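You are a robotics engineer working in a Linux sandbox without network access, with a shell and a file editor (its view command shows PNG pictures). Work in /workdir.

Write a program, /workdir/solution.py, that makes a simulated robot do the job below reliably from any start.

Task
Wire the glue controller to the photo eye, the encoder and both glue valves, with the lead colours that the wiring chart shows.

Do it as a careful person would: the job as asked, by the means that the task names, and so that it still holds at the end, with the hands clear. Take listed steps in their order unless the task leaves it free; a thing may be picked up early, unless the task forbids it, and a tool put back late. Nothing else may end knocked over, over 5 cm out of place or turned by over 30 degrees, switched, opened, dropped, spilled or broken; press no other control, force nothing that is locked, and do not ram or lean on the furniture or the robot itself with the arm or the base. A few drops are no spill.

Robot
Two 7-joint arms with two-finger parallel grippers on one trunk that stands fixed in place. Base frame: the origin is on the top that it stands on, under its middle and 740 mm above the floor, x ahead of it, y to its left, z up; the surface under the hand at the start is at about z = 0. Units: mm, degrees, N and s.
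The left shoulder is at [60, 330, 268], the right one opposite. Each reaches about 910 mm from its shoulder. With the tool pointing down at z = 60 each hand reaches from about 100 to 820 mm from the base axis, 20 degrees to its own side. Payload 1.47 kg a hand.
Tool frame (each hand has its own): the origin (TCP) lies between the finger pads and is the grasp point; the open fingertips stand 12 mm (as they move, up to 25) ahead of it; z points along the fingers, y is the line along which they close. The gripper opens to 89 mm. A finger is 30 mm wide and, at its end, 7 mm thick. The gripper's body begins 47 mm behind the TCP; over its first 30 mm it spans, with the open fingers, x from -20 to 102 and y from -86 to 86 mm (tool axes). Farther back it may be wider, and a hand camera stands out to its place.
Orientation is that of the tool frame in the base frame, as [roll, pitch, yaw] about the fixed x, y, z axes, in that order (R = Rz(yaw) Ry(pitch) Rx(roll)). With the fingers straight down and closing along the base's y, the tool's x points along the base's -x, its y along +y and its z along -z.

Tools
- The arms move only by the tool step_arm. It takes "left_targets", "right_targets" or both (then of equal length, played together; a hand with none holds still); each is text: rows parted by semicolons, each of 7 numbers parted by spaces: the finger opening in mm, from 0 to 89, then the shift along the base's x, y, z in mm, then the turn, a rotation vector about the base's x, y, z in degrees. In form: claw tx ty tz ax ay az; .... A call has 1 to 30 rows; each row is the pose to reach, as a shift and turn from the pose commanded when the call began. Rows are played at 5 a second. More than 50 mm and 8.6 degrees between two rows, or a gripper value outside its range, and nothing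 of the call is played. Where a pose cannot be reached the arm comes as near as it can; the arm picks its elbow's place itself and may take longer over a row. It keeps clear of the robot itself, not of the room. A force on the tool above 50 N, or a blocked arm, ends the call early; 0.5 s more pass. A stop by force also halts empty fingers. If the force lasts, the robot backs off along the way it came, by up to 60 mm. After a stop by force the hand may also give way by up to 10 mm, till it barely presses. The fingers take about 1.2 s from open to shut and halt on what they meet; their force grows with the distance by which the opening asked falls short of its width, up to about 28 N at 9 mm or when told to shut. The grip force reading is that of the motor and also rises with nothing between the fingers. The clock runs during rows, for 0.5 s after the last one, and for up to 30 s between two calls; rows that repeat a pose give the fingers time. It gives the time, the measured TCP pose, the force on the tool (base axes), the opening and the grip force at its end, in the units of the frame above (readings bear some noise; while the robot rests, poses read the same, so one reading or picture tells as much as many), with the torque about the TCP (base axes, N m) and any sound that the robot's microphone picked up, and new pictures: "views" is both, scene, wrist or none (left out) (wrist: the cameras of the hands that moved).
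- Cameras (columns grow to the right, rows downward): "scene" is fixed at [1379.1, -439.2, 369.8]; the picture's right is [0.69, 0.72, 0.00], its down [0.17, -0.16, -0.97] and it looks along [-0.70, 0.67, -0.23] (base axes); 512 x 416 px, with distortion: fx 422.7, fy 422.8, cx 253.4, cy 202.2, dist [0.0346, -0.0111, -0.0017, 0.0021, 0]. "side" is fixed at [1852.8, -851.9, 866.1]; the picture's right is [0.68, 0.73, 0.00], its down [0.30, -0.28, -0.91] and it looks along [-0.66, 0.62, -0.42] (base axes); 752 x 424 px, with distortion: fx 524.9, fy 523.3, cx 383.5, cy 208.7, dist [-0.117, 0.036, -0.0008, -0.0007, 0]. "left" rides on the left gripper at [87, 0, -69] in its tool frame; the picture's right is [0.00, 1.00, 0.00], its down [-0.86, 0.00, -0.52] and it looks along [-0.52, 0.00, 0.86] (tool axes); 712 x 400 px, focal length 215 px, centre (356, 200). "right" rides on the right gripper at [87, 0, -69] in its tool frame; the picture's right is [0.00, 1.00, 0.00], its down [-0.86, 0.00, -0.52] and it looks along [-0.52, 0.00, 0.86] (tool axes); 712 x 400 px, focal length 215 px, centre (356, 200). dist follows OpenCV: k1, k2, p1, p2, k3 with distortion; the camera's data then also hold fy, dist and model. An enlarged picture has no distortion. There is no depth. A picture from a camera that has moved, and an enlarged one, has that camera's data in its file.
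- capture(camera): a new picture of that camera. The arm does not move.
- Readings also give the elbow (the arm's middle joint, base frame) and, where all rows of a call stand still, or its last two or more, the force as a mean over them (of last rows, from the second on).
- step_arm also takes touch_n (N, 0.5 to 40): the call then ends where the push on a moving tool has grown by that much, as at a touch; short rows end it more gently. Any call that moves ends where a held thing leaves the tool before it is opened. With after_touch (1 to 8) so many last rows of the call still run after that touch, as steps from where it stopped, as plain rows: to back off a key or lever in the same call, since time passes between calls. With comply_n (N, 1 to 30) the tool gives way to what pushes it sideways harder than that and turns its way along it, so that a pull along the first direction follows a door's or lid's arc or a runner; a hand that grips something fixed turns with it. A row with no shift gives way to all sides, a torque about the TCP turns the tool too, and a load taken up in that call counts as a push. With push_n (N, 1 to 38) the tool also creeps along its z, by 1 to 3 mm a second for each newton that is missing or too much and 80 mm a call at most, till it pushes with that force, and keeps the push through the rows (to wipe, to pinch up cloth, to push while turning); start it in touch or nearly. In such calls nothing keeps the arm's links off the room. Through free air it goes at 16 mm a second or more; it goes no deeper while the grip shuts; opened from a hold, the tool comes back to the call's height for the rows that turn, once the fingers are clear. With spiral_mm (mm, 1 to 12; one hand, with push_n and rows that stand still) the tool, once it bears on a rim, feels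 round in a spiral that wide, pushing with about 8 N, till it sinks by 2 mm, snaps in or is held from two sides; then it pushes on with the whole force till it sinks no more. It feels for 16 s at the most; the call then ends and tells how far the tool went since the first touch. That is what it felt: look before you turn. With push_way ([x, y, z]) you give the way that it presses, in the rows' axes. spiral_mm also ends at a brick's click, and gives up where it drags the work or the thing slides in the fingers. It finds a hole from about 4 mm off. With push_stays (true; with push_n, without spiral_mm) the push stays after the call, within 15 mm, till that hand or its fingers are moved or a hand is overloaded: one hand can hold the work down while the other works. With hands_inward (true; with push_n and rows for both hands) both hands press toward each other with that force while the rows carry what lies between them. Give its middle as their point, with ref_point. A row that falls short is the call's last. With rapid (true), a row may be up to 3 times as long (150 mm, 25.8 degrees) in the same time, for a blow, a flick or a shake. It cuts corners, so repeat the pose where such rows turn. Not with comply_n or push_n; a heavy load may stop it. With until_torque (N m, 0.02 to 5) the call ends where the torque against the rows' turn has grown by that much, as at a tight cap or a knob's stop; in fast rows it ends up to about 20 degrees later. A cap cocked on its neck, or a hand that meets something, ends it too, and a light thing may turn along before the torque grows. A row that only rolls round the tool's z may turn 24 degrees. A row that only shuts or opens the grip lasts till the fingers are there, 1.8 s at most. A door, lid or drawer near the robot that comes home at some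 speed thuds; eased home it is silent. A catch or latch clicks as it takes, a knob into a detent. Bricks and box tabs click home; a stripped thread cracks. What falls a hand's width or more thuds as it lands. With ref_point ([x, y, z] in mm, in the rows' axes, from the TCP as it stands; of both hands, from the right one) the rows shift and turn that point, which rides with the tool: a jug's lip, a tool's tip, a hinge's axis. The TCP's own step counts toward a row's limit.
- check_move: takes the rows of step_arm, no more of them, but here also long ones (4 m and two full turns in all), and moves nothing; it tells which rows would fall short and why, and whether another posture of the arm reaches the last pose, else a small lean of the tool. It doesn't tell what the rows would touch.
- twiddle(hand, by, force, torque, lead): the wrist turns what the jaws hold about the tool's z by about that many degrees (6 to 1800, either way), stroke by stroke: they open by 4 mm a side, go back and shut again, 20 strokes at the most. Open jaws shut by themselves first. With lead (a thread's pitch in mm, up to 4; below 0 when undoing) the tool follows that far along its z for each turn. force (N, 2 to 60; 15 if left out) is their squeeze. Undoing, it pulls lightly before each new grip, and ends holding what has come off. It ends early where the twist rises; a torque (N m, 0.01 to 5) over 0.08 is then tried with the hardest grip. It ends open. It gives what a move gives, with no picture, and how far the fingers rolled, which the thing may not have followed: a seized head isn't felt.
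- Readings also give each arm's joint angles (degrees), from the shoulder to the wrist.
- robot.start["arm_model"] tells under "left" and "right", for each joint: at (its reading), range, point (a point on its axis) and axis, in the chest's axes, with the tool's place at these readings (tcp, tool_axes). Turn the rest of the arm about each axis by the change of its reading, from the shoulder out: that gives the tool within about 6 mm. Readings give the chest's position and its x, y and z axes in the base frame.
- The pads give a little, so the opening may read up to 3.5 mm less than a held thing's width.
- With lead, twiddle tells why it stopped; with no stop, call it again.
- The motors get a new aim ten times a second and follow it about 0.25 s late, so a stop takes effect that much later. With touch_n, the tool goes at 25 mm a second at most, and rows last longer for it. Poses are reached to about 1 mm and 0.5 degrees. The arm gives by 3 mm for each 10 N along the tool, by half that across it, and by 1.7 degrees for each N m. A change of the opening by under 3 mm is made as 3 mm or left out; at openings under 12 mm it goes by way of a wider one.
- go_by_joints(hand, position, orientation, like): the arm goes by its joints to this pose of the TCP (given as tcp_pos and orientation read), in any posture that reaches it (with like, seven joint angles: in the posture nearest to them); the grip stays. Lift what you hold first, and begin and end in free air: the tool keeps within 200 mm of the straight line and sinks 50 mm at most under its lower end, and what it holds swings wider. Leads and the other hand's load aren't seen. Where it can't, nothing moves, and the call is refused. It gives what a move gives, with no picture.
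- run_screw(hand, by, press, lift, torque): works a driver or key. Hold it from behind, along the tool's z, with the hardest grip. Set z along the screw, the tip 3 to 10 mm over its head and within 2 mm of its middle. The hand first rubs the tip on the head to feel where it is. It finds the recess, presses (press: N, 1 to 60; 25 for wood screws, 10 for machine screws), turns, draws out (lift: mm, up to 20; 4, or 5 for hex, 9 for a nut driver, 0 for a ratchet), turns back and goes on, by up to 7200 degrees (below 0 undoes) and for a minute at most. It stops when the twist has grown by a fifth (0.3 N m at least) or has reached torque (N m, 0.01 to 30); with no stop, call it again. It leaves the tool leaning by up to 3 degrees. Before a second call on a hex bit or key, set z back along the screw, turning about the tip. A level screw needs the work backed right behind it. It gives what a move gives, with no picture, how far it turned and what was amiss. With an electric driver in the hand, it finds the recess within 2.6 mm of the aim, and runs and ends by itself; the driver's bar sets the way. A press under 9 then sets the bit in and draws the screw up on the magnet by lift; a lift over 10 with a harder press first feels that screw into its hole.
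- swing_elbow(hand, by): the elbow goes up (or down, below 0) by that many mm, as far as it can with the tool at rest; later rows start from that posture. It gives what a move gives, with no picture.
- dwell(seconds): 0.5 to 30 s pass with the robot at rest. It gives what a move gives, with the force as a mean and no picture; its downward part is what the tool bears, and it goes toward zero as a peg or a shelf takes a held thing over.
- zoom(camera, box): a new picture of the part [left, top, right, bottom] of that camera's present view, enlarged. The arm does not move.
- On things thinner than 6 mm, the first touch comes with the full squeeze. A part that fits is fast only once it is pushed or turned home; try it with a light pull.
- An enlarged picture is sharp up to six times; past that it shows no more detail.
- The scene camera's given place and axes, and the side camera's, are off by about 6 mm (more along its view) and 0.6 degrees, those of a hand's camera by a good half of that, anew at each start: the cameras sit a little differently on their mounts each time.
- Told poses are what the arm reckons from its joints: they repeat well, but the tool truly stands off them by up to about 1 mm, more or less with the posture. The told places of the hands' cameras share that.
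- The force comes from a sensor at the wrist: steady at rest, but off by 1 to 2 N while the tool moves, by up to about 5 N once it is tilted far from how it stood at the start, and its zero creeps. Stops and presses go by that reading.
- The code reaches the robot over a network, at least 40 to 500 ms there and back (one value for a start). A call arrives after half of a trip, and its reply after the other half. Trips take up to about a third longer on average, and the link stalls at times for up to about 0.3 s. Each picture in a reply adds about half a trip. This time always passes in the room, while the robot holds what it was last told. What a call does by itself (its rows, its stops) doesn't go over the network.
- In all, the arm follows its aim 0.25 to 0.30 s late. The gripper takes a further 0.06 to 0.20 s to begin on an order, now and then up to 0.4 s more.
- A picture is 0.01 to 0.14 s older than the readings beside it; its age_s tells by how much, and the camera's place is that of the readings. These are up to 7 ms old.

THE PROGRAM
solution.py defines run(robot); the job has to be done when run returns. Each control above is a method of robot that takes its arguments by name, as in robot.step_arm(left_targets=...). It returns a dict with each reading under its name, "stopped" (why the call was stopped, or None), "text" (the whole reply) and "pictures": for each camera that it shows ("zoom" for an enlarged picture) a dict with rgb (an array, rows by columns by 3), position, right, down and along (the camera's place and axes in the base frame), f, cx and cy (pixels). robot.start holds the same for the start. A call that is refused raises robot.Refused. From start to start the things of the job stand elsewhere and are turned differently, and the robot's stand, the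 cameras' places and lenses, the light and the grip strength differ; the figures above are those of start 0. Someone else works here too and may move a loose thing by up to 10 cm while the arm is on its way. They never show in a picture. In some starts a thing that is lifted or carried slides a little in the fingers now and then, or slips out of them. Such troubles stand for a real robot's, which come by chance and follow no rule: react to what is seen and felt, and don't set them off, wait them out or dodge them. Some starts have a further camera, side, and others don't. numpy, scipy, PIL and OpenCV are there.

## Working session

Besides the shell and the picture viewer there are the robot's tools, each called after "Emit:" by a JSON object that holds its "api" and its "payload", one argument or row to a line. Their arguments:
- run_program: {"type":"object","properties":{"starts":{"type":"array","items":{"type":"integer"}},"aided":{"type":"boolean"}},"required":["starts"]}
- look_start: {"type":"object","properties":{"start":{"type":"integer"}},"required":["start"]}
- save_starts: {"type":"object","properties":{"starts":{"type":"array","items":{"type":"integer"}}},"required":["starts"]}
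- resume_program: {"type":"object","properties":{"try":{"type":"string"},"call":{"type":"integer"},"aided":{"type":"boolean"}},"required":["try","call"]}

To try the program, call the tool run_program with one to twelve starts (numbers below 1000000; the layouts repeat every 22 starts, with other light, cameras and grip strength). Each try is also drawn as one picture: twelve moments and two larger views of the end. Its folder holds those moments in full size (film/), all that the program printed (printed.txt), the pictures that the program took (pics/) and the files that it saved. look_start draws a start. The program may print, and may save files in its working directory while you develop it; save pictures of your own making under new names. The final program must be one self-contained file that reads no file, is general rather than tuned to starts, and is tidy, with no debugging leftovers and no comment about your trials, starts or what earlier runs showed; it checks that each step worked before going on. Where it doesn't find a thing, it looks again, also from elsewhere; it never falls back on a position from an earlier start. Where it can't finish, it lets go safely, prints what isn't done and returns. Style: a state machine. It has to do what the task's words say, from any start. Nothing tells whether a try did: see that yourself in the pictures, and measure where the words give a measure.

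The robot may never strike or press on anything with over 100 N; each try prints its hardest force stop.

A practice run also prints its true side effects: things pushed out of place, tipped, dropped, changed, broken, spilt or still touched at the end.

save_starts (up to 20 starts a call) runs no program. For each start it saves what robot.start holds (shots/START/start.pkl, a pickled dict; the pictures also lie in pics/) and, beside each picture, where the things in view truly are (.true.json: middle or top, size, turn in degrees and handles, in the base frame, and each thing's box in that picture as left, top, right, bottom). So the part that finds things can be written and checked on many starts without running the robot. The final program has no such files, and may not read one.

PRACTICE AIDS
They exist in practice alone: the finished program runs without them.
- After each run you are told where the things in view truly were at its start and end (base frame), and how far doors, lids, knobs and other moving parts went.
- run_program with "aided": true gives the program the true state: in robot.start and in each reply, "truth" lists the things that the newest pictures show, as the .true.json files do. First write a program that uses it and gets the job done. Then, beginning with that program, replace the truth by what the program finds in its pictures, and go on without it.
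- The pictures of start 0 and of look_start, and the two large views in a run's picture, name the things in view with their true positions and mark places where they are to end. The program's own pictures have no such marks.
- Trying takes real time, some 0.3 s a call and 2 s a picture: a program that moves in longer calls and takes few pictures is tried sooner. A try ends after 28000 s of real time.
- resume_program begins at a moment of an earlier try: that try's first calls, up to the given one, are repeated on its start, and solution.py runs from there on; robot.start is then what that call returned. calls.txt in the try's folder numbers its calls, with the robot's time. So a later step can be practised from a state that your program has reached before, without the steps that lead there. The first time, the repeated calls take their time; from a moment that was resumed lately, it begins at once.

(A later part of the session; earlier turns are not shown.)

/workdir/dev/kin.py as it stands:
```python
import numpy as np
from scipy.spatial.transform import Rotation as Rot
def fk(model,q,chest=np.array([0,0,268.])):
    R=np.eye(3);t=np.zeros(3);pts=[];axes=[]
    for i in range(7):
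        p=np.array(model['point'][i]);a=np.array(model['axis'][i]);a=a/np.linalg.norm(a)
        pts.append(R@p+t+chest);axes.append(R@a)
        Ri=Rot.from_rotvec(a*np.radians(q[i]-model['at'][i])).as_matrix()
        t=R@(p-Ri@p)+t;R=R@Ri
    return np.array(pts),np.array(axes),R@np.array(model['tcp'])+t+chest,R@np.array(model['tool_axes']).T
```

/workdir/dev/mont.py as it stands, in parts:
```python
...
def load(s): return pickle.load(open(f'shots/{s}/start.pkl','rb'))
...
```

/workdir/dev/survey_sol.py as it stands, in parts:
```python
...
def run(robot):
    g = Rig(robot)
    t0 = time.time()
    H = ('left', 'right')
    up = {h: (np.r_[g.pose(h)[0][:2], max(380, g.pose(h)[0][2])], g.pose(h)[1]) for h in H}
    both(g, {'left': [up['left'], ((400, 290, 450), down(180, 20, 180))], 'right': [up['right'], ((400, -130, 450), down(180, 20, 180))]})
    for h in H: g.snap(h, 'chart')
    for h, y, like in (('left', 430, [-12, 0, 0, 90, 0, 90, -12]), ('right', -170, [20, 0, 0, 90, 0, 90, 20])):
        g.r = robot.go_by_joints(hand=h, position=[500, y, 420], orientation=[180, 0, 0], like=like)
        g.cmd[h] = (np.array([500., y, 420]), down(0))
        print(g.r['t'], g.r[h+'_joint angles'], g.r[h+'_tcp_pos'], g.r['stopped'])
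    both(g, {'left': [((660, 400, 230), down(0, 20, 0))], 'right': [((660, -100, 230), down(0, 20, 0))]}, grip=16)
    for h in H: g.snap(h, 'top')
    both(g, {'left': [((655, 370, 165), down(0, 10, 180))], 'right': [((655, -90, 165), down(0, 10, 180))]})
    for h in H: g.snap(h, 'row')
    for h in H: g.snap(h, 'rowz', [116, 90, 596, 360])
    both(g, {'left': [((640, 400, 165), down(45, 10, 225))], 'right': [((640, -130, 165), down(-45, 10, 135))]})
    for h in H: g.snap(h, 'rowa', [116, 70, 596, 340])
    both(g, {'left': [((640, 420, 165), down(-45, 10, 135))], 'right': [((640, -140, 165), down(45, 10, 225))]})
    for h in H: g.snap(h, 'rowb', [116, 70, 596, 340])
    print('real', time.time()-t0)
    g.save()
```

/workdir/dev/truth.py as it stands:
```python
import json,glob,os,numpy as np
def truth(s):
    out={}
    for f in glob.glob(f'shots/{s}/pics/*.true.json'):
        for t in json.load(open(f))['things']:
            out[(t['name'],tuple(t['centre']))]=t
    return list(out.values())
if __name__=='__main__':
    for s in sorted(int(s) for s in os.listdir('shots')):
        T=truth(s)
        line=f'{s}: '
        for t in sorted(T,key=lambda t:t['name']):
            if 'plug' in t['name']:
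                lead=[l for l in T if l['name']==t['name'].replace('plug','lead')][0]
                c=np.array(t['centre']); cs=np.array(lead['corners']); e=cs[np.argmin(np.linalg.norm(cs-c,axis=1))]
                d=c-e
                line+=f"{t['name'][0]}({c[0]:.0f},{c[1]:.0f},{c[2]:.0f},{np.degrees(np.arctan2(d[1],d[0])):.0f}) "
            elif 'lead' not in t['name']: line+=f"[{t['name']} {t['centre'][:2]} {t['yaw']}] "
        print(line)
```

View /workdir/view/a.jpg

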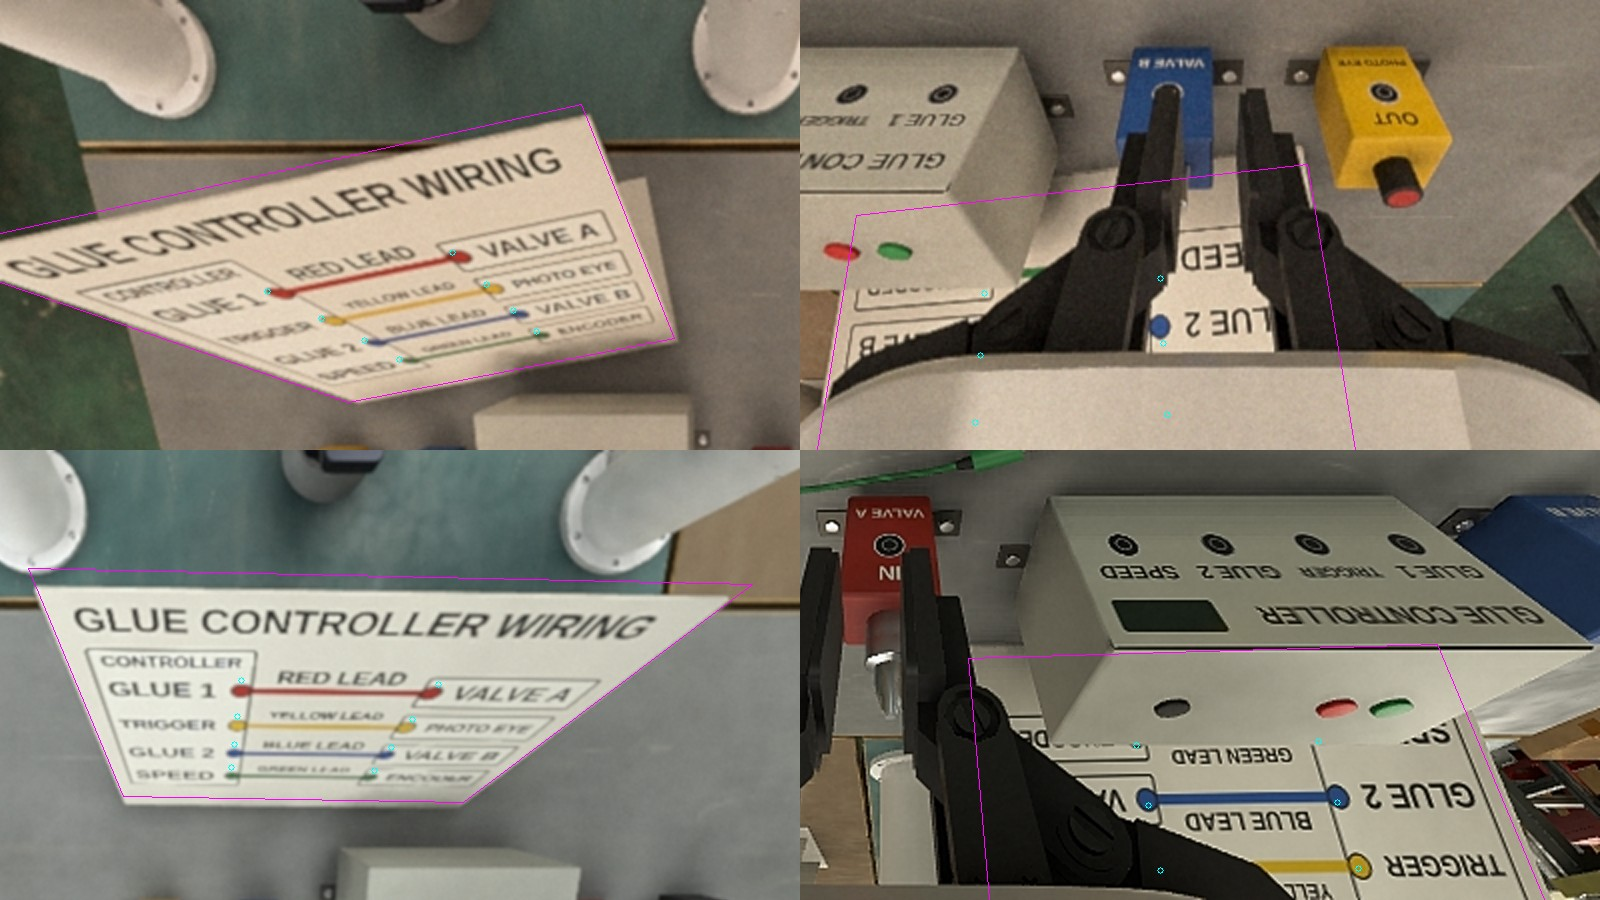

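```bash
cd /workdir; mkdir -p src; cat > src/a_head.py <<'E'
"""Wire a glue controller to its photo eye, encoder and two glue valves.

The robot reads the lead colours off the wiring chart, finds the sockets and
the leads with its hand cameras, and pushes the eight plugs home one by one.
A plug that cannot be gripped well enough for that is first moved to a better
place.  Units: mm, degrees, N; base frame unless said otherwise.
"""
from collections import Counter, namedtuple
from itertools import product

import cv2
import numpy as np
from scipy.ndimage import distance_transform_edt, map_coordinates, maximum_filter
from scipy.spatial.transform import Rotation

HANDS = ('left', 'right')
UP = np.array([0.0, 0.0, 1.0])

# The chart's rows from the top, which is also the order of the controller's sockets.
ROWS = (('GLUE 1', 'VALVE A'), ('TRIGGER', 'PHOTO EYE'), ('GLUE 2', 'VALVE B'), ('SPEED', 'ENCODER'))
WORK_ORDER = ('PHOTO EYE', 'ENCODER', 'VALVE A', 'VALVE B')
HOUSINGS = {'red': 'VALVE A', 'yellow': 'PHOTO EYE', 'blue': 'VALVE B', 'black': 'ENCODER'}
HUES = {'red': (0, 20), 'yellow': (45, 20), 'green': (132, 42), 'blue': (220, 32)}   # middle, half width

SOCKET_Z = 45.0          # height of the sockets; they all face along +x
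SOCKET_PITCH = 54.0
BARREL_R, BARREL_HALF = 7.0, 14.0   # a plug is placed by its barrel's middle and its pin's heading
PIN_R, PIN_LENGTH = 3.2, 30.0
BOOT_END = 24.0
CORD_LENGTH = 600.0
FINGER_TIP, FINGER_HALF, FINGER_THICK = 25.0, 15.5, 7.0

Plug = namedtuple('Plug', 'colour at heading score')
Chart = namedtuple('Chart', 'top across downward colours')


# ---------------------------------------------------------------- geometry

def unit(v):
    return v / np.linalg.norm(v, axis=-1, keepdims=True)


def level(heading):
    """Level unit vectors with these headings."""
    a = np.radians(heading)
    return np.stack([np.cos(a), np.sin(a), np.zeros_like(a)], -1)


def bearing(v):
    return np.degrees(np.arctan2(v[..., 1], v[..., 0]))


def wrap(angle):
    return (angle + 180) % 360 - 180


def lattice(*axes):
    """All combinations of the values on the axes, one to a row."""
    return np.stack(np.meshgrid(*axes, indexing='ij'), -1).reshape(-1, len(axes)).astype(float)


def span(half, step):
    return np.arange(-half, half + step / 2, step)


def climb(score, start, stages):
    """Maximise score(candidates) on ever finer lattices; a stage lists (half width, step) by parameter."""
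    best = np.asarray(start, float)
    for stage in stages:
        tries = best + lattice(*(span(*axis) for axis in stage))
        scores = score(tries)
        best = tries[scores.argmax()]
    return best, float(scores.max())


def tool_axes(poses):
    """Axes of poses (x, y, z, heading of the tool's x, lean of the fingers toward +x and toward +y)."""
    poses = np.atleast_2d(poses)
    x = level(poses[:, 3])
    upright = np.stack([x, np.cross(-UP, x), np.broadcast_to(-UP, x.shape)], -1)
    lean = np.column_stack([poses[:, 5], -poses[:, 4], np.zeros(len(poses))])
    return Rotation.from_rotvec(lean, degrees=True).as_matrix() @ upright


def as_poses(points, axes):
    """The inverse of tool_axes."""
    z = axes[:, :, 2]
    lean = unit(z[:, :2] + 1e-12) * np.degrees(np.arccos(np.clip(-z[:, 2:], -1, 1)))
    back = Rotation.from_rotvec(np.column_stack([-lean[:, 1], lean[:, 0], np.zeros(len(z))]), degrees=True)
    return np.column_stack([points, bearing(back.apply(axes[:, :, 0])), lean])


def moved(pose, shift):
    out = np.array(pose, float)
    out[..., :3] += shift
    return out


def backed(poses, distance):
    """The poses drawn back along the fingers."""
    return moved(poses, -distance * tool_axes(poses)[:, :, 2].reshape(np.shape(poses)[:-1] + (3,)))


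E
cat > src/b_see.py <<'E'
# ---------------------------------------------------------------- seeing

class View:
    """A hand camera's picture, scaled so that the grey bench reads 1 in every channel."""

    def __init__(self, picture, mount_error, bench_colour):
        self.axes = np.array([picture[k] for k in ('right', 'down', 'along')], float)
        self.eye = np.array(picture['position'], float) + mount_error @ self.axes
        self.f, self.centre = picture['f'], np.array([picture['cx'], picture['cy']]) - 0.5
        self.rgb = (picture['rgb'] / bench_colour).astype(np.float32)
        self.grey = self.rgb.mean(2)
        hue, saturation, self.value = cv2.split(cv2.cvtColor(cv2.GaussianBlur(self.rgb, (0, 0), 0.7),
                                                             cv2.COLOR_RGB2HSV))
        self.vivid = np.clip((saturation - 0.18) / 0.25, 0, 1) * np.clip(saturation * self.value / 0.1 - 1, 0, 1)
        self.tint = {name: self.vivid * np.clip((half - abs(wrap(hue - middle))) / 6 + 0.5, 0, 1)
                     for name, (middle, half) in HUES.items()}

    def pixels(self, points):
        seen = (points - self.eye) @ self.axes.T
        return self.centre + self.f * seen[..., :2] / np.maximum(seen[..., 2:], 1e-3)

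    def read(self, image, points, outside=0.0):
        """The image's values where these points appear."""
        uv = self.pixels(points)
        return map_coordinates(image, [uv[..., 1], uv[..., 0]], order=1, cval=outside)

    def shows(self, points):
        uv = self.pixels(points)
        return ((uv >= 0) & (uv <= np.array(self.grey.shape[::-1]) - 1)).all(-1)


def bench_colour(picture):
    """The colour of the bench in a picture that mostly shows it."""
    return np.median(picture['rgb'][30:200].reshape(-1, 3), axis=0)


def mount_error(view, tcp, axes, opening):
    """How far the camera sits off its told place (its own axes), from the fingertips' outline, and the contrast."""
    outer = opening / 2 + FINGER_THICK
    end = [(outer - t, FINGER_TIP, 0, 1) for t in np.linspace(0.6, 4.4, 8)]
    side = [(outer, FINGER_TIP - t, 0.5, 0) for t in np.linspace(1, 8, 8)]
    y, z, out_y, out_z = np.array(end + side).T

    def outline(way):
        half = np.column_stack([np.full(len(y), FINGER_HALF), y + way * out_y, z + way * out_z])
        return tcp + np.vstack([half, half * [1, -1, 1]]) @ axes.T

    def contrast(errors):
        shift = (errors @ view.axes)[:, None]
        outside, inside = (view.read(view.value, outline(way) - shift) for way in (0.7, -0.7))
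        return np.clip((outside - inside) / (outside + inside + 0.1), -0.3, 0.3).mean(1)

    return climb(contrast, np.zeros(3), [((9, 0.5), (9, 0.5), (9, 1.5)), ((0.6, 0.1), (0.6, 0.1), (2, 0.25))])


def read_chart(views):
    """Fit the chart, standing or lying on its back, to its four coloured bars and read their colours."""
    bars = lattice(89 + 44.5 * np.arange(4), span(72, 24))
    blanks = lattice(89 + 44.5 * np.arange(4) + 15, span(45, 45))

    def frame(places, height, slope):
        front = level(places[:, 2])
        downward = front * np.cos(np.radians(slope)) + UP * np.sin(np.radians(slope))
        return np.column_stack([places[:, :2], np.full(len(places), height)]), np.cross(UP, front), downward

    def spots(places, lie, marks):
        top, across, downward = (v[:, None] for v in frame(places, *lie))
        return top + marks[:, :1] * downward + marks[:, 1:] * across

    def fit(lie, blur, start, stages):
        paper = [np.clip(v.rgb.min(2) - 0.7, 0, 0.4) / 0.4 for v in views]
        ink = [sum(v.tint.values()) * (cv2.blur(p, (31, 31)) > 0.4) for v, p in zip(views, paper)]
        ink = [cv2.GaussianBlur(cv2.dilate(i, np.ones((blur, blur))), (0, 0), 1.5) for i in ink]

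        def score(places):
            on, off = spots(places, lie, bars), spots(places, lie, blanks)
            return sum(v.read(i, on).mean(1) + 0.3 * v.read(p, off).mean(1)
                       for v, i, p in zip(views, ink, paper)) / len(views)
        return climb(score, start, stages)

    fits = []
    for lie in ((265, -60), (19, 38)):   # height of the title edge, slope of the page
        place, _ = fit(lie, 9, (250, 50, 0), [((130, 6), (240, 20), (30, 4))])
        place, score = fit(lie, 1, place, [((12, 2), (24, 4), (6, 1))])
        fits.append((score, lie, place))
    _, lie, place = max(fits, key=lambda f: f[0])
    on = spots(place[None], lie, bars)[0]
    shares = np.array([np.max([v.read(cv2.dilate(v.tint[name], np.ones((5, 5))), on).reshape(4, -1).mean(1)
                               for v in views], axis=0) for name in HUES])
    colours = [list(HUES)[i] for i in shares.argmax(0)]
    if shares.max(0).min() < 0.4 or len(set(colours)) < 4:
        return None
    return Chart(*(v[0] for v in frame(place[None], *lie)), colours)


def socket_match(view, places):
    """How well a socket's rings match the picture at these (x, y) places, from -1 to 1."""
    radius, angle = lattice(np.arange(1.2, 9, 0.93), np.arange(0, 360, 24)).T
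    disc = radius[:, None] * np.roll(level(angle + 40 * radius), 1, axis=1)
    rings = np.interp(radius, [0, 2.4, 3.6, 5, 7, 8.6], [0, 0, 0.7, 0.1, 0.1, 1])
    rings = unit(rings - rings.mean())
    centres = np.column_stack([places, np.full(len(places), SOCKET_Z)])
    seen = np.sqrt(view.read(view.value, centres[:, None] + disc))
    seen -= seen.mean(1, keepdims=True)
    return seen @ rings / np.sqrt((seen ** 2).sum(1) + 0.15)


def find_socket(view, near, reach):
    """The socket within reach of a place, and its match."""
    place, match = climb(lambda p: socket_match(view, p), near[:2], [((reach, 0.7),) * 2, ((0.8, 0.2),) * 2])
    return np.append(place, SOCKET_Z), match


def find_sockets(view):
    """All sockets in the picture, as (match, colour of the housing, place)."""
    xs, ys = np.arange(480, 660, 1.0), view.eye[1] + np.arange(-330, 330, 1.0)
    places = lattice(xs, ys, [SOCKET_Z])
    dark = view.read(cv2.blur(view.value, (5, 5)), places, outside=9) < 0.8
    match = np.zeros(len(places))
    match[dark] = np.concatenate([socket_match(view, part[:, :2]) for part in np.array_split(places[dark], 20)])
    match = match.reshape(len(xs), len(ys))
    found = []
    for i, j in np.argwhere((match == maximum_filter(match, 25)) & (match > 0.4)):
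        place, score = find_socket(view, (xs[i], ys[j]), 1.4)
        around = place + lattice([0], [-16, -13, 13, 16], span(8, 2))
        shares = {name: view.read(view.tint[name], around).mean() for name in HUES}
        housing = max(shares, key=shares.get)
        if shares[housing] < 0.5:
            housing = 'black' if np.median(view.read(view.value, around)) < 0.55 else 'grey'
        found.append((score, housing, place))
    return found


def name_sockets(found):
    """Name the sockets: four in a row on the grey controller, and one on each device in line with them."""
    found = sorted(found, key=lambda f: -f[0])

    def best(housing, x, y=None, slack=4):
        return next((f for f in found if f[1] == housing and abs(f[2][0] - x) < slack
                     and (y is None or abs(f[2][1] - y) < 5)), None)

    rows = [[best('grey', at[0], at[1] + k * SOCKET_PITCH) for k in range(4)] for _, housing, at in found
            if housing == 'grey']
    rows = [row for row in rows if all(row)]
    if not rows:
        return {}
    row = max(rows, key=lambda r: sum(f[0] for f in r))
    named = {names[0]: f[2] for names, f in zip(ROWS, row)}
    for housing, name in HOUSINGS.items():
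        device = best(housing, row[0][2][0], slack=12)
        if device:
            named[name] = device[2]
    return named


def fit_plug(view, colour, near):
    """Fit a lying plug to the picture: coloured barrel, black boot and cord behind, bright pin ahead."""
    tint = view.tint[colour]
    dark = np.clip((0.75 - view.value) / 0.4, 0, 1) * (1 - view.vivid)
    metal = np.clip(abs(view.grey - cv2.medianBlur(cv2.blur(view.grey, (31, 31)), 5)) / 0.3, 0, 1) * (1 - view.vivid)
    cord = cv2.dilate(tint, np.ones((3, 3)))
    slant = (np.append(near, BARREL_R) - view.eye) / (view.eye[2] - BARREL_R)
    parts = ((tint, lattice(span(12, 4), [-5.5, -2, 2, 5.5]), 1.0),
             (tint, lattice(span(12, 6), [-9, 9]), -0.6),
             (tint, lattice([-18, 18], [-5.5, 5.5]), -0.3),
             (dark, lattice([-21, -18.5], [-1.5, 1.5]), 0.35),
             (cord, lattice([-29, -33, -37], [-1, 1]), 0.3),
             (metal, lattice(np.arange(22, 43, 4), [-2, 0, 2]), 0.3))

    def score(tries):
        ahead = level(tries[:, 2])
        aside = np.cross(UP, ahead)
        aside *= np.hypot(1, aside @ slant)[:, None]
        at = np.column_stack([tries[:, :2], np.full(len(tries), BARREL_R)])[:, None]
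        return sum(weight * view.read(image, at + marks[:, :1] * ahead[:, None] + marks[:, 1:] * aside[:, None]).mean(1)
                   for image, marks, weight in parts)

    (x, y, heading), match = climb(score, (*near, 0), [((9, 1.5), (9, 1.5), (180, 8)), ((2, 0.5), (2, 0.5), (8, 1))])
    at, ahead = np.array([x, y, BARREL_R]), level(heading)
    marks = lattice(span(20, 0.5), [-6, -5, 5, 6])
    weight = view.read(tint, at + marks[:, :1] * ahead + marks[:, 1:] * np.cross(UP, ahead))
    at += ahead * (weight @ marks[:, 0]) / (weight.sum() + 1)
    return Plug(colour, at, wrap(heading), match)


def find_plugs(view, colour, low, high):
    """The plugs of one colour that lie on the bench between two corners, best match first."""
    xs, ys = np.arange(low[0], high[0], 1.5), np.arange(low[1], high[1], 1.5)
    tint = view.read(view.tint[colour], lattice(xs, ys, [BARREL_R])).reshape(len(xs), len(ys))
    thick, wide = cv2.GaussianBlur(tint, (0, 0), 3), cv2.blur(tint, (31, 31))
    peaks = np.argwhere((thick == maximum_filter(thick, 17)) & (thick > 0.5) & (wide < 0.45))
    plugs = [fit_plug(view, colour, (xs[i], ys[j])) for i, j in peaks[:12]]
    return distinct([plug for plug in plugs if plug.score > 0.9])


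def distinct(plugs):
    kept = []
    for plug in sorted(plugs, key=lambda p: -p.score):
        if all(np.linalg.norm(plug.at - other.at) > 13 for other in kept):
            kept.append(plug)
    return kept


E
cat src/a_head.py src/b_see.py > dev/sol.py
cat > dev/t_plugs.py <<'E'
import sys,pickle,time,numpy as np
sys.path.insert(0,'dev')
from sol import *
from reach import plugs
for s in (0,1,2,3,4,5,6,7,9,10,11,12):
    L=pickle.load(open(f'runs/011_start{s}/log.pkl','rb'))
    pl,ch=plugs(s);t0=time.time()
    B={h:bench_colour(L[2+i]['pic']) for i,h in enumerate(HANDS)}
    line=f'{s} '
    for i,h in enumerate(HANDS):
        v=View(L[2+i]['pic'],np.zeros(3),B[h])
        for c in HUES:
            for p in find_plugs(v,c,(560,-420),(875,730)):
                cand=[(np.linalg.norm(p.at-(q-10*level(az))),q-10*level(az),az) for n,q,az in pl if n==c[0]]
                d,q,az=min(cand,key=lambda a:a[0])
                line+=f'{c[0]}:{p.score:.1f}/{d:.0f}/{wrap(p.heading-az):.0f} '
        line+=' | '
    print(line,round(time.time()-t0,1))
E
python3 dev/t_plugs.py
cat > dev/t_sock.py <<'E'
import sys,pickle,time,numpy as np
sys.path.insert(0,'dev')
from sol import *
from reach import plugs
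for s in (0,1,2,3,4,5,6,7,9,10,11,12):
    L=pickle.load(open(f'runs/011_start{s}/log.pkl','rb'))
    pl,ch=plugs(s);t0=time.time()
    B={h:bench_colour(L[2+i]['pic']) for i,h in enumerate(HANDS)}
    V=lambda i: View(L[i]['pic'],np.zeros(3),B[L[i]['cam']])
    F=find_sockets(V(6))+find_sockets(V(7))
    print(s,' '.join(f'{h[:3]}{m:.2f}({p[0]:.0f},{p[1]:.0f})' for m,h,p in sorted(F,key=lambda f:f[2][1])),len(name_sockets(F)),round(time.time()-t0,1))
    t0=time.time();c=read_chart([V(0),V(1)])
    print('   ',ch['centre'],ch['yaw'],c and ((c.top+53*np.cross(c.across,UP)).round(),bearing(c.across).round(),c.colours),round(time.time()-t0,1))
E
python3 dev/t_sock.py
```

```text
0 r:1.8/4/2 r:1.8/4/2 r:1.1/222/86 y:1.2/11/5 y:1.2/10/9 y:1.2/766/-101 g:1.7/4/1 g:1.7/4/2 b:1.6/5/-0 b:1.5/5/-2 b:1.1/237/6  | r:1.4/1/1 r:1.4/1/-1 r:1.1/198/-13 y:1.5/2/-2 y:1.5/1/2 y:1.1/44/175 g:1.6/1/1 g:1.6/2/1 b:1.8/0/-0 b:1.7/1/0 b:1.2/262/-95  |  2.5
1 r:1.9/3/1 r:1.9/3/0 r:1.3/272/58 r:1.0/160/5 y:1.3/4/-3 y:1.3/3/-1 g:1.7/3/2 g:1.4/2/1 b:1.7/3/-1 b:1.6/3/-0 b:1.2/269/-0  | r:1.5/4/1 r:1.4/4/1 r:1.0/237/146 r:0.9/119/-18 r:0.9/100/179 y:1.4/3/3 y:1.4/2/-1 y:1.1/43/179 y:1.0/44/173 y:1.0/240/-15 g:1.7/5/0 g:1.4/5/-2 b:1.7/3/2 b:1.6/4/2 b:1.1/313/-99  |  3.1
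2 r:1.9/4/-0 r:1.8/5/1 r:1.1/221/106 y:1.4/7/-1 y:1.4/6/-5 y:1.0/73/-160 y:1.0/265/-178 y:0.9/103/47 g:1.6/7/0 g:1.6/7/3 b:1.5/6/0 b:1.5/6/-1  | r:1.4/2/1 r:1.3/5/0 r:1.0/206/1 y:1.4/4/-4 y:1.3/38/-171 y:1.1/38/-174 y:1.1/76/40 y:1.0/140/-131 y:1.0/90/42 y:0.9/187/26 g:1.6/5/-0 g:1.5/3/-2 b:1.7/3/0 b:1.6/3/2 b:0.9/251/-93  |  2.5
3 r:1.8/6/1 r:1.8/5/0 r:1.1/191/-23 y:1.6/9/0 y:1.6/9/1 y:1.0/35/-174 y:0.9/35/-175 g:1.7/4/-0 g:1.6/4/-0 b:1.8/12/0 b:1.8/10/-1 b:1.1/289/18  | r:1.1/201/-51 y:1.5/6/3 y:1.3/5/5 y:1.3/273/-120 y:1.2/41/174 y:1.2/40/173 y:0.9/160/-169 y:0.9/192/180 y:0.9/125/9 g:1.5/11/2 g:1.4/11/3 b:1.6/7/-1 b:1.6/7/0 b:1.2/316/-133  |  2.5
4 r:1.8/5/1 r:1.8/5/1 r:1.0/207/158 y:1.4/5/-1 y:1.3/5/-3 g:1.8/4/0 g:1.7/4/-0 b:1.6/6/2 b:1.5/6/0 b:1.1/253/21  | r:1.4/7/8 r:1.4/6/-1 y:1.5/6/-3 y:1.2/36/-175 y:1.1/37/-174 y:1.1/212/-148 y:1.1/323/-41 y:1.0/160/-142 y:1.0/231/24 y:1.0/278/-139 g:1.4/5/0 g:1.4/6/-0 b:1.8/9/2 b:1.7/8/1 b:1.1/285/-76  |  2.4
5 r:1.9/1/-2 r:1.9/1/0 r:1.1/204/178 y:1.3/0/0 y:1.3/1/-4 g:1.9/1/0 g:1.8/1/-0 b:1.6/2/0 b:1.6/1/0 b:1.1/208/38  | r:1.4/5/-2 r:1.3/4/-2 r:1.0/195/-16 y:1.6/2/-1 y:1.6/2/-2 y:1.0/32/-171 g:1.5/3/-2 g:1.5/2/-2 b:1.7/2/-2 b:1.7/2/-1 b:1.2/234/-66  |  2.2
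6 r:1.8/3/-1 r:1.8/2/-0 r:1.1/230/67 y:1.2/4/-1 y:1.2/5/9 y:1.0/47/24 g:1.8/2/1 g:1.7/2/1 b:1.5/4/-0 b:1.5/3/-1 b:1.1/238/-2  | r:1.5/8/1 r:1.4/9/1 r:1.1/220/-24 y:1.6/2/1 y:1.6/2/0 y:1.3/41/-169 y:1.2/45/177 y:1.0/130/-133 y:1.0/95/45 y:1.0/222/-18 g:1.7/6/2 g:1.7/5/3 b:1.8/4/1 b:1.8/4/1 b:1.1/262/-103  |  2.3
7 r:1.6/4/-1 r:1.6/4/-2 r:1.1/272/96 r:1.1/45/-179 y:1.3/5/-3 y:1.2/5/-4 g:1.7/3/-0 g:1.6/4/-1 b:1.5/5/-2 b:1.5/6/-3  | r:1.6/2/-1 r:1.6/1/0 r:1.0/228/-76 y:1.6/1/0 y:1.2/73/-167 y:1.1/124/-146 y:1.0/43/-174 y:1.0/174/26 g:1.6/1/-2 g:1.5/2/-2 b:1.7/4/1 b:1.7/3/-1 b:1.2/259/-70  |  2.4
9 r:1.9/4/1 r:1.9/2/1 r:1.0/229/95 r:0.9/222/28 y:1.4/7/-2 y:1.4/6/-0 g:1.5/4/1 g:1.5/5/-0 b:1.5/6/-1 b:1.4/5/3 b:1.1/178/10  | r:1.4/5/3 r:1.4/5/1 y:1.3/7/-2 y:1.3/6/-3 y:1.3/229/-69 y:1.1/42/-172 y:1.0/45/-177 g:1.5/6/-2 g:1.4/8/1 b:1.6/4/0 b:1.6/4/0 b:1.0/199/-132 b:0.9/184/-136  |  2.6
10 r:1.9/4/0 r:1.9/4/0 r:1.2/250/91 y:1.3/7/1 y:1.3/7/5 g:1.7/5/1 g:1.7/4/1 b:1.4/6/-3 b:1.4/6/-1  | r:1.5/2/0 r:1.5/2/0 r:1.1/226/-75 y:1.5/1/-3 y:1.3/1/-1 y:1.1/47/177 y:1.0/194/-16 y:1.0/37/-180 g:1.4/4/-1 g:1.3/3/-1 b:1.7/2/2 b:1.7/1/-1 b:1.1/202/-81  |  2.3
11 r:1.8/2/-0 r:1.8/2/-1 r:1.3/226/85 r:1.1/39/-179 y:1.3/1/3 y:1.3/1/1 y:0.9/145/146 g:1.6/2/-1 g:1.6/3/-1 b:1.5/2/1 b:1.5/3/-3 b:1.1/204/-7  | r:1.4/9/-0 r:1.4/9/-1 y:1.6/5/-1 y:1.1/53/179 y:1.0/71/-160 y:1.0/125/40 y:0.9/168/32 y:0.9/103/64 g:1.5/13/-1 g:1.3/12/-2 b:1.9/5/-1 b:1.9/5/1  |  2.0
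12 r:1.9/4/-0 r:1.9/3/-1 y:1.3/6/3 y:1.3/5/1 g:1.8/3/-0 g:1.8/2/2 b:1.6/6/1 b:1.5/5/-3 b:1.1/235/18  | r:1.4/4/-0 r:1.4/4/4 r:1.1/185/-33 y:1.5/3/2 y:1.5/2/-2 y:1.1/42/180 y:1.1/41/167 y:1.0/279/-41 g:1.5/6/3 g:1.5/5/-0 b:1.8/2/0 b:1.8/2/1  |  2.2
0 yel0.45(496,-221) yel0.44(591,-207) yel0.88(569,-191) yel0.41(590,-145) bla0.46(522,-137) gre0.49(565,-115) blu0.44(514,-96) gre0.41(591,-94) blu0.62(568,-64) gre0.51(522,-41) gre0.45(594,-39) gre0.46(652,-3) gre0.41(563,8) gre0.42(488,15) gre0.89(569,66) gre0.87(569,119) gre0.85(566,121) gre0.44(490,140) gre0.45(503,152) gre0.85(569,172) gre0.86(566,175) gre0.47(490,195) gre0.88(566,228) gre0.47(510,316) gre0.41(592,332) gre0.46(554,339) red0.87(567,361) gre0.45(592,389) red0.53(554,392) gre0.49(508,414) gre0.47(600,480) bla0.81(567,488) gre0.45(485,558) 8 0.5
    [322.0, 21.0, 133.0] 101.0 None 0.4
1 yel0.42(483,-234) yel0.92(563,-199) yel0.41(590,-152) gre0.46(500,-145) gre0.45(550,-120) gre0.49(589,-100) blu0.75(563,-66) gre0.52(499,-37) gre0.49(560,5) gre0.90(562,71) gre0.88(562,127) gre0.92(568,128) gre0.46(491,147) gre0.47(506,160) gre0.94(568,181) gre0.86(562,182) gre0.47(657,188) gre0.46(490,202) gre0.48(506,211) gre0.95(568,234) gre0.40(610,236) gre0.41(582,288) gre0.42(652,296) gre0.47(565,298) gre0.50(511,323) gre0.50(594,337) gre0.44(557,346) red0.94(568,367) red0.51(557,400) gre0.52(510,424) gre0.42(602,458) gre0.47(602,487) bla0.94(567,496) gre0.42(527,550) gre0.47(483,572) 0 0.4
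    [288.0, 101.0, 133.0] 90.0 None 0.4
2 yel0.43(480,-217) yel0.46(593,-209) yel0.88(566,-194) gre0.41(608,-166) yel0.43(588,-147) gre0.45(508,-137) gre0.44(555,-114) gre0.48(592,-98) blu0.64(566,-63) gre0.46(608,-58) gre0.44(592,-38) bla0.51(508,-33) gre0.46(564,6) gre0.42(489,15) gre0.41(609,63) gre0.87(566,71) gre0.53(631,71) gre0.86(567,124) gre0.89(576,133) gre0.46(518,165) gre0.83(567,178) gre0.90(576,185) gre0.47(506,207) gre0.91(576,236) gre0.41(657,302) gre0.49(531,323) gre0.45(600,337) gre0.48(571,345) red0.91(576,365) red0.52(573,396) gre0.52(531,418) gre0.41(516,422) bla0.43(608,458) gre0.46(608,482) bla0.85(576,490) gre0.47(500,558) 0 0.5
    [318.0, 52.0, 133.0] 102.0 None 0.4
3 yel0.56(589,-170) yel0.46(481,-169) bla0.48(497,-149) yel0.93(562,-148) yel0.48(549,-123) yel0.42(589,-106) gre0.49(550,-62) gre0.47(586,-54) gre0.48(498,-37) blu0.94(562,-14) gre0.46(557,51) gre0.91(563,124) gre0.86(566,130) gre0.45(536,162) gre0.91(563,180) gre0.88(565,182) gre0.43(658,203) gre0.47(488,221) gre0.46(503,229) gre0.88(565,233) gre0.46(503,278) gre0.90(565,285) gre0.42(637,316) gre0.49(509,323) gre0.47(624,344) gre0.47(552,345) gre0.45(588,381) gre0.53(551,395) red0.90(564,415) red0.46(506,417) bla0.41(578,520) gre0.48(597,525) gre0.42(502,526) bla0.41(578,539) bla0.84(563,542) gre0.42(542,582) gre0.44(524,601) gre0.57(483,629) 8 0.5
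    [312.0, -5.0, 133.0] 91.0 None 0.4
4 yel0.46(491,-236) yel0.42(596,-216) yel0.92(570,-201) gre0.47(512,-149) gre0.48(562,-123) gre0.42(594,-102) blu0.55(570,-67) bla0.52(512,-39) gre0.43(566,4) gre0.89(570,68) gre0.51(654,80) gre0.44(506,95) gre0.46(506,111) gre0.88(570,123) gre0.87(572,125) gre0.51(501,141) gre0.49(498,144) gre0.45(546,158) gre0.84(571,176) gre0.88(572,178) gre0.48(510,206) gre0.41(503,214) gre0.91(571,231) gre0.42(659,293) bla0.45(517,314) gre0.48(595,335) gre0.43(562,340) red0.91(570,364) red0.49(562,395) gre0.49(515,418) bla0.41(603,460) gre0.47(603,486) bla0.87(569,494) gre0.45(650,550) gre0.43(486,567) 8 0.7
    [295.0, 126.0, 76.0] 89.0 (array([221., 126.,  19.]), np.float64(90.0), ['red', 'yellow', 'blue', 'green']) 0.4
5 yel0.44(483,-214) yel0.48(592,-207) yel0.92(566,-192) yel0.42(588,-147) gre0.48(510,-138) gre0.47(555,-116) gre0.44(591,-99) blu0.77(566,-65) blu0.44(552,-65) gre0.53(510,-42) gre0.42(592,-40) gre0.54(640,-30) gre0.40(501,-20) gre0.47(564,4) gre0.41(492,13) gre0.93(567,67) gre0.43(494,88) gre0.44(494,106) gre0.91(568,120) gre0.92(564,122) gre0.51(542,135) gre0.47(485,138) gre0.46(501,152) gre0.43(538,155) gre0.90(568,174) gre0.94(565,176) gre0.47(485,194) gre0.48(501,204) gre0.94(565,230) gre0.49(660,280) gre0.41(592,284) gre0.41(563,292) bla0.46(505,313) gre0.43(591,335) red0.42(554,338) red0.94(565,365) red0.49(553,394) gre0.50(504,418) bla0.43(600,462) gre0.47(600,489) bla0.93(566,496) gre0.41(523,551) gre0.43(479,573) 8 0.7
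    [316.0, 87.0, 133.0] 99.0 None 0.4
6 yel0.45(491,-230) yel0.47(594,-211) yel0.94(568,-196) yel0.42(592,-144) gre0.48(514,-142) gre0.45(561,-118) gre0.44(592,-99) blu0.63(567,-65) gre0.49(513,-38) yel0.44(654,-22) yel0.44(611,-8) gre0.48(562,6) gre0.43(597,11) gre0.40(627,21) gre0.92(565,71) gre0.44(499,91) gre0.45(539,101) gre0.45(499,109) gre0.91(568,124) gre0.92(565,126) gre0.46(490,140) gre0.48(494,145) gre0.46(505,154) gre0.41(545,161) gre0.92(568,177) gre0.88(564,181) gre0.47(490,197) gre0.47(505,206) gre0.40(494,221) gre0.93(568,231) gre0.42(565,292) bla0.48(513,315) gre0.42(593,336) gre0.45(560,339) red0.94(568,365) red0.49(560,396) gre0.50(513,419) bla0.42(602,461) gre0.46(602,486) bla0.91(568,495) 8 0.6
    [311.0, -11.0, 133.0] 88.0 None 0.4
7 yel0.46(488,-225) yel0.47(589,-209) yel0.86(564,-193) yel0.42(588,-144) gre0.48(508,-136) gre0.51(553,-114) gre0.41(587,-94) blu0.62(564,-65) gre0.42(647,-54) gre0.41(590,-44) gre0.49(508,-40) gre0.42(561,5) gre0.85(564,67) gre0.42(541,92) gre0.84(564,120) gre0.82(562,122) gre0.52(495,136) gre0.44(485,142) gre0.81(564,173) gre0.84(563,177) gre0.44(486,197) gre0.44(499,205) gre0.84(564,231) gre0.40(559,287) gre0.46(500,318) gre0.47(590,336) gre0.47(548,342) red0.86(565,365) red0.51(549,397) gre0.42(592,398) gre0.50(499,422) bla0.41(600,460) gre0.48(600,485) bla0.81(566,495) gre0.41(580,502) gre0.43(482,569) 8 0.6
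    [293.0, -25.0, 133.0] 89.0 None 0.4
9 yel0.48(592,-170) yel0.43(496,-165) yel0.85(571,-146) yel0.48(519,-142) yel0.50(564,-119) yel0.44(595,-107) gre0.51(564,-67) gre0.46(595,-60) blu0.50(520,-46) blu0.84(571,-19) gre0.49(596,-2) yel0.49(653,38) gre0.42(566,40) gre0.42(494,54) gre0.82(571,113) gre0.85(569,130) gre0.80(571,165) gre0.43(654,168) gre0.87(570,182) gre0.45(510,232) gre0.89(570,235) gre0.47(498,277) gre0.89(570,287) gre0.47(523,330) gre0.46(568,334) gre0.44(564,350) gre0.50(596,380) gre0.52(564,400) red0.88(572,416) red0.50(522,422) gre0.44(597,435) bla0.41(605,499) bla0.40(587,519) gre0.48(606,523) bla0.80(573,541) gre0.41(587,543) gre0.48(497,627) 8 0.5
    [314.0, 140.0, 133.0] 101.0 None 0.4
10 yel0.47(488,-224) yel0.46(588,-210) yel0.87(564,-193) yel0.42(535,-153) yel0.41(587,-147) gre0.46(505,-134) gre0.49(552,-113) gre0.43(590,-98) blu0.69(565,-64) blu0.47(551,-61) gre0.43(591,-43) bla0.49(506,-37) gre0.41(560,8) yel0.51(638,10) gre0.86(566,67) gre0.43(507,95) gre0.45(508,113) gre0.85(566,120) gre0.90(573,126) gre0.52(498,137) gre0.47(500,145) gre0.81(566,173) gre0.91(572,179) gre0.45(499,199) gre0.47(512,208) gre0.92(572,232) gre0.48(522,317) gre0.48(656,325) gre0.46(596,334) gre0.46(565,341) red0.92(571,363) red0.50(565,393) gre0.50(520,415) gre0.48(603,483) bla0.89(570,491) gre0.40(585,498) gre0.43(489,562) gre0.41(504,679) 0 0.5
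    [336.0, -26.0, 133.0] 105.0 None 0.4
11 yel0.50(479,-233) yel0.45(588,-212) yel0.93(560,-198) yel0.43(585,-146) gre0.46(493,-142) gre0.49(545,-117) gre0.45(601,-82) blu0.84(559,-64) gre0.42(624,-49) gre0.48(492,-32) gre0.41(656,-15) gre0.47(556,8) gre0.92(558,75) gre0.48(534,78) gre0.44(500,97) gre0.43(530,106) gre0.44(500,113) gre0.81(568,127) gre0.91(558,131) gre0.47(484,151) gre0.44(506,158) gre0.43(544,162) gre0.83(568,180) gre0.89(558,187) gre0.45(506,208) gre0.41(484,228) gre0.85(568,233) gre0.43(565,293) gre0.51(648,323) gre0.51(515,324) gre0.45(594,338) gre0.51(560,346) red0.85(569,365) red0.50(560,398) gre0.48(515,420) gre0.50(603,484) bla0.80(570,493) gre0.41(584,501) gre0.42(535,539) gre0.42(488,565) gre0.43(507,682) 8 0.5
    [285.0, -12.0, 133.0] 91.0 None 0.4
12 yel0.47(480,-236) yel0.46(589,-214) yel0.93(561,-200) yel0.42(585,-151) gre0.50(498,-147) gre0.48(548,-122) gre0.43(587,-99) blu0.80(561,-67) gre0.49(498,-41) gre0.41(555,8) gre0.92(561,70) gre0.43(494,88) gre0.44(536,97) gre0.46(494,106) gre0.42(532,114) gre0.90(566,121) gre0.91(560,124) gre0.51(542,135) gre0.45(485,138) gre0.49(487,144) gre0.46(501,153) gre0.43(542,160) gre0.91(566,177) gre0.88(560,179) gre0.47(485,197) gre0.47(501,208) gre0.93(566,232) gre0.43(642,307) gre0.45(506,328) gre0.50(626,334) gre0.47(556,352) red0.93(566,369) gre0.44(607,379) gre0.49(556,410) gre0.49(507,438) gre0.42(601,493) bla0.92(566,502) gre0.41(525,558) gre0.41(481,581) 0 0.5
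    [297.0, 81.0, 133.0] 93.0 None 0.4
```

```bash
cd /workdir; cat > dev/t_col.py <<'E'
import sys,pickle,time,numpy as np
sys.path.insert(0,'dev')
from sol import *
from reach import plugs
S={c:[] for c in HUES}
for s in (0,1,2,3,4,5,6,7,9,10,11,12):
    L=pickle.load(open(f'runs/011_start{s}/log.pkl','rb'))
    pl,ch=plugs(s)
    for i,h in enumerate(HANDS):
        B=bench_colour(L[2+i]['pic']);v=View(L[2+i]['pic'],np.zeros(3),B)
        for c in HUES:
            for p in find_plugs(v,c,(590,-420),(875,730)):
                d=min(np.linalg.norm(p.at-(q-10*level(az))) for n,q,az in pl if n==c[0])
                if d<14:
                    pts=p.at+np.outer(span(8,2),level(p.heading))
                    rgb=np.array([v.read(v.rgb[...,k].copy(),pts).mean() for k in range(3)])
                    hsv=cv2.cvtColor(rgb[None,None].astype('f4'),cv2.COLOR_RGB2HSV)[0,0]
                    boot=v.read(v.value,p.at-19.5*level(p.heading)[None])[0]
                    S[c].append([wrap(hsv[0]) if c=='red' else hsv[0],hsv[1],hsv[2],hsv[1]*hsv[2],boot,B.mean()])
for c in S: print(c,len(S[c]),'\n',np.percentile(S[c],[0,10,50,90,100],axis=0).round(2).T)
E
python3 dev/t_col.py
```

```text
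red 46 
 [[  1.68   1.89   2.45   3.01   3.2 ]
 [  0.58   0.6    0.66   0.69   0.71]
 [  1.2    1.23   1.31   1.42   1.46]
 [  0.74   0.76   0.87   0.95   0.97]
 [  0.28   0.32   0.38   1.07   1.26]
 [100.   104.   122.67 135.67 146.  ]]
yellow 46 
 [[ 44.56  44.84  45.78  48.08  54.52]
 [  0.59   0.68   0.74   0.79   0.8 ]
 [  1.48   1.59   1.75   1.83   1.91]
 [  1.1    1.14   1.27   1.35   1.39]
 [  0.31   0.36   0.45   1.09   1.69]
 [100.   104.   122.67 135.67 146.  ]]
green 48 
 [[132.77 133.32 135.34 136.35 137.63]
 [  0.36   0.45   0.49   0.52   0.54]
 [  0.84   0.93   0.98   1.08   1.15]
 [  0.37   0.41   0.48   0.56   0.58]
 [  0.29   0.31   0.4    0.75   0.88]
 [100.   104.   122.67 135.67 146.  ]]
blue 48 
 [[220.65 220.91 221.67 222.79 223.48]
 [  0.54   0.55   0.59   0.65   0.66]
 [  1.25   1.27   1.36   1.45   1.49]
 [  0.72   0.75   0.8    0.88   0.9 ]
 [  0.35   0.37   0.41   0.91   1.12]
 [100.   104.   122.67 135.67 146.  ]]
```

```bash
cd /workdir; python3 - <<'E'
s=open('src/a_head.py').read()
s=s.replace("""HUES = {'red': (0, 20), 'yellow': (45, 20), 'green': (132, 42), 'blue': (220, 32)}   # middle, half width
""","""# Each colour's hue, the half width of its range, and its strength against the grey of the bench.
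HUES = {'red': (2, 19, 0.87), 'yellow': (46, 19, 1.27), 'green': (135, 35, 0.48), 'blue': (221, 30, 0.8)}
""")
open('src/a_head.py','w').write(s)
s=open('src/b_see.py').read()
a=s.index("        self.vivid = ");b=s.index("    def pixels")
s=s[:a]+"""        self.chroma = saturation * self.value
        self.tint = {name: np.clip(2 * self.chroma / strength - 0.5, 0, 1) * np.clip(saturation / 0.1 - 2, 0, 1)
                     * np.clip((half - abs(wrap(hue - middle))) / 6 + 0.5, 0, 1)
                     for name, (middle, half, strength) in HUES.items()}

"""+s[b:]
s=s.replace("""    dark = np.clip((0.75 - view.value) / 0.4, 0, 1) * (1 - view.vivid)
    metal = np.clip(abs(view.grey - cv2.medianBlur(cv2.blur(view.grey, (31, 31)), 5)) / 0.3, 0, 1) * (1 - view.vivid)
    cord = cv2.dilate(tint, np.ones((3, 3)))
""","""    plain = np.clip(2 - view.chroma / 0.2, 0, 1)
    dark = np.clip((0.75 - view.value) / 0.3, 0, 1) * plain
    metal = np.clip(abs(view.grey - cv2.blur(view.grey, (31, 31))) / 0.3, 0, 1) * plain
    cord = np.clip(2 * cv2.dilate(tint, np.ones((3, 3))), 0, 1)
""")
s=s.replace("(match > 0.4)","(match > 0.58)")
open('src/b_see.py','w').write(s)
E
cat src/a_head.py src/b_see.py > dev/sol.py
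cat > dev/t_plugs.py <<'E'
import sys,pickle,time,numpy as np
sys.path.insert(0,'dev')
from sol import *
from reach import plugs
good=[];bad=[]
for s in (0,1,2,3,4,5,6,7,9,10,11,12):
    L=pickle.load(open(f'runs/011_start{s}/log.pkl','rb'))
    pl,ch=plugs(s);t0=time.time()
    B={h:bench_colour(L[2+i]['pic']) for i,h in enumerate(HANDS)}
    best=np.zeros(8)
    for i,h in enumerate(HANDS):
        v=View(L[2+i]['pic'],np.zeros(3),B[h])
        for c in HUES:
            for p in find_plugs(v,c,(575,-420),(875,730)):
                cand=[(np.linalg.norm(p.at-(q-10*level(az))),k,az) for k,(n,q,az) in enumerate(pl) if n==c[0]]
                d,k,az=min(cand)
                if d<14 and abs(wrap(p.heading-az))<15: best[k]=max(best[k],p.score)
                else: bad.append((s,h[0],c[0],round(p.score,2),int(d),int(wrap(p.heading-az)),p.at[:2].round().tolist()))
    print(s,best.round(2))
print(bad)
E
python3 dev/t_plugs.py
```

```text
0 [1.69 1.72 1.79 1.77 1.81 1.79 1.7  1.69]
1 [1.75 1.74 1.53 1.78 1.8  1.8  1.73 1.81]
2 [1.65 1.69 1.71 1.76 1.79 1.83 1.77 1.75]
3 [1.76 1.79 1.78 1.77 1.81 1.82 1.75 1.79]
4 [1.74 1.75 1.82 1.83 1.82 1.79 1.8  1.77]
5 [1.75 1.77 1.85 1.88 1.83 1.84 1.76 1.76]
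6 [1.8  1.84 1.77 1.8  1.81 1.82 1.79 1.81]
7 [1.73 1.74 1.72 1.75 1.71 1.71 1.71 1.74]
9 [1.7  1.7  1.71 1.66 1.8  1.81 1.64 1.59]
10 [1.71 1.73 1.77 1.78 1.81 1.82 1.65 1.65]
11 [1.87 1.88 1.66 1.73 1.82 1.81 1.69 1.83]
12 [1.81 1.81 1.8  1.82 1.85 1.85 1.75 1.75]
[(11, 'r', 'g', 1.56, 14, -1, [618.0, 302.0])]
```

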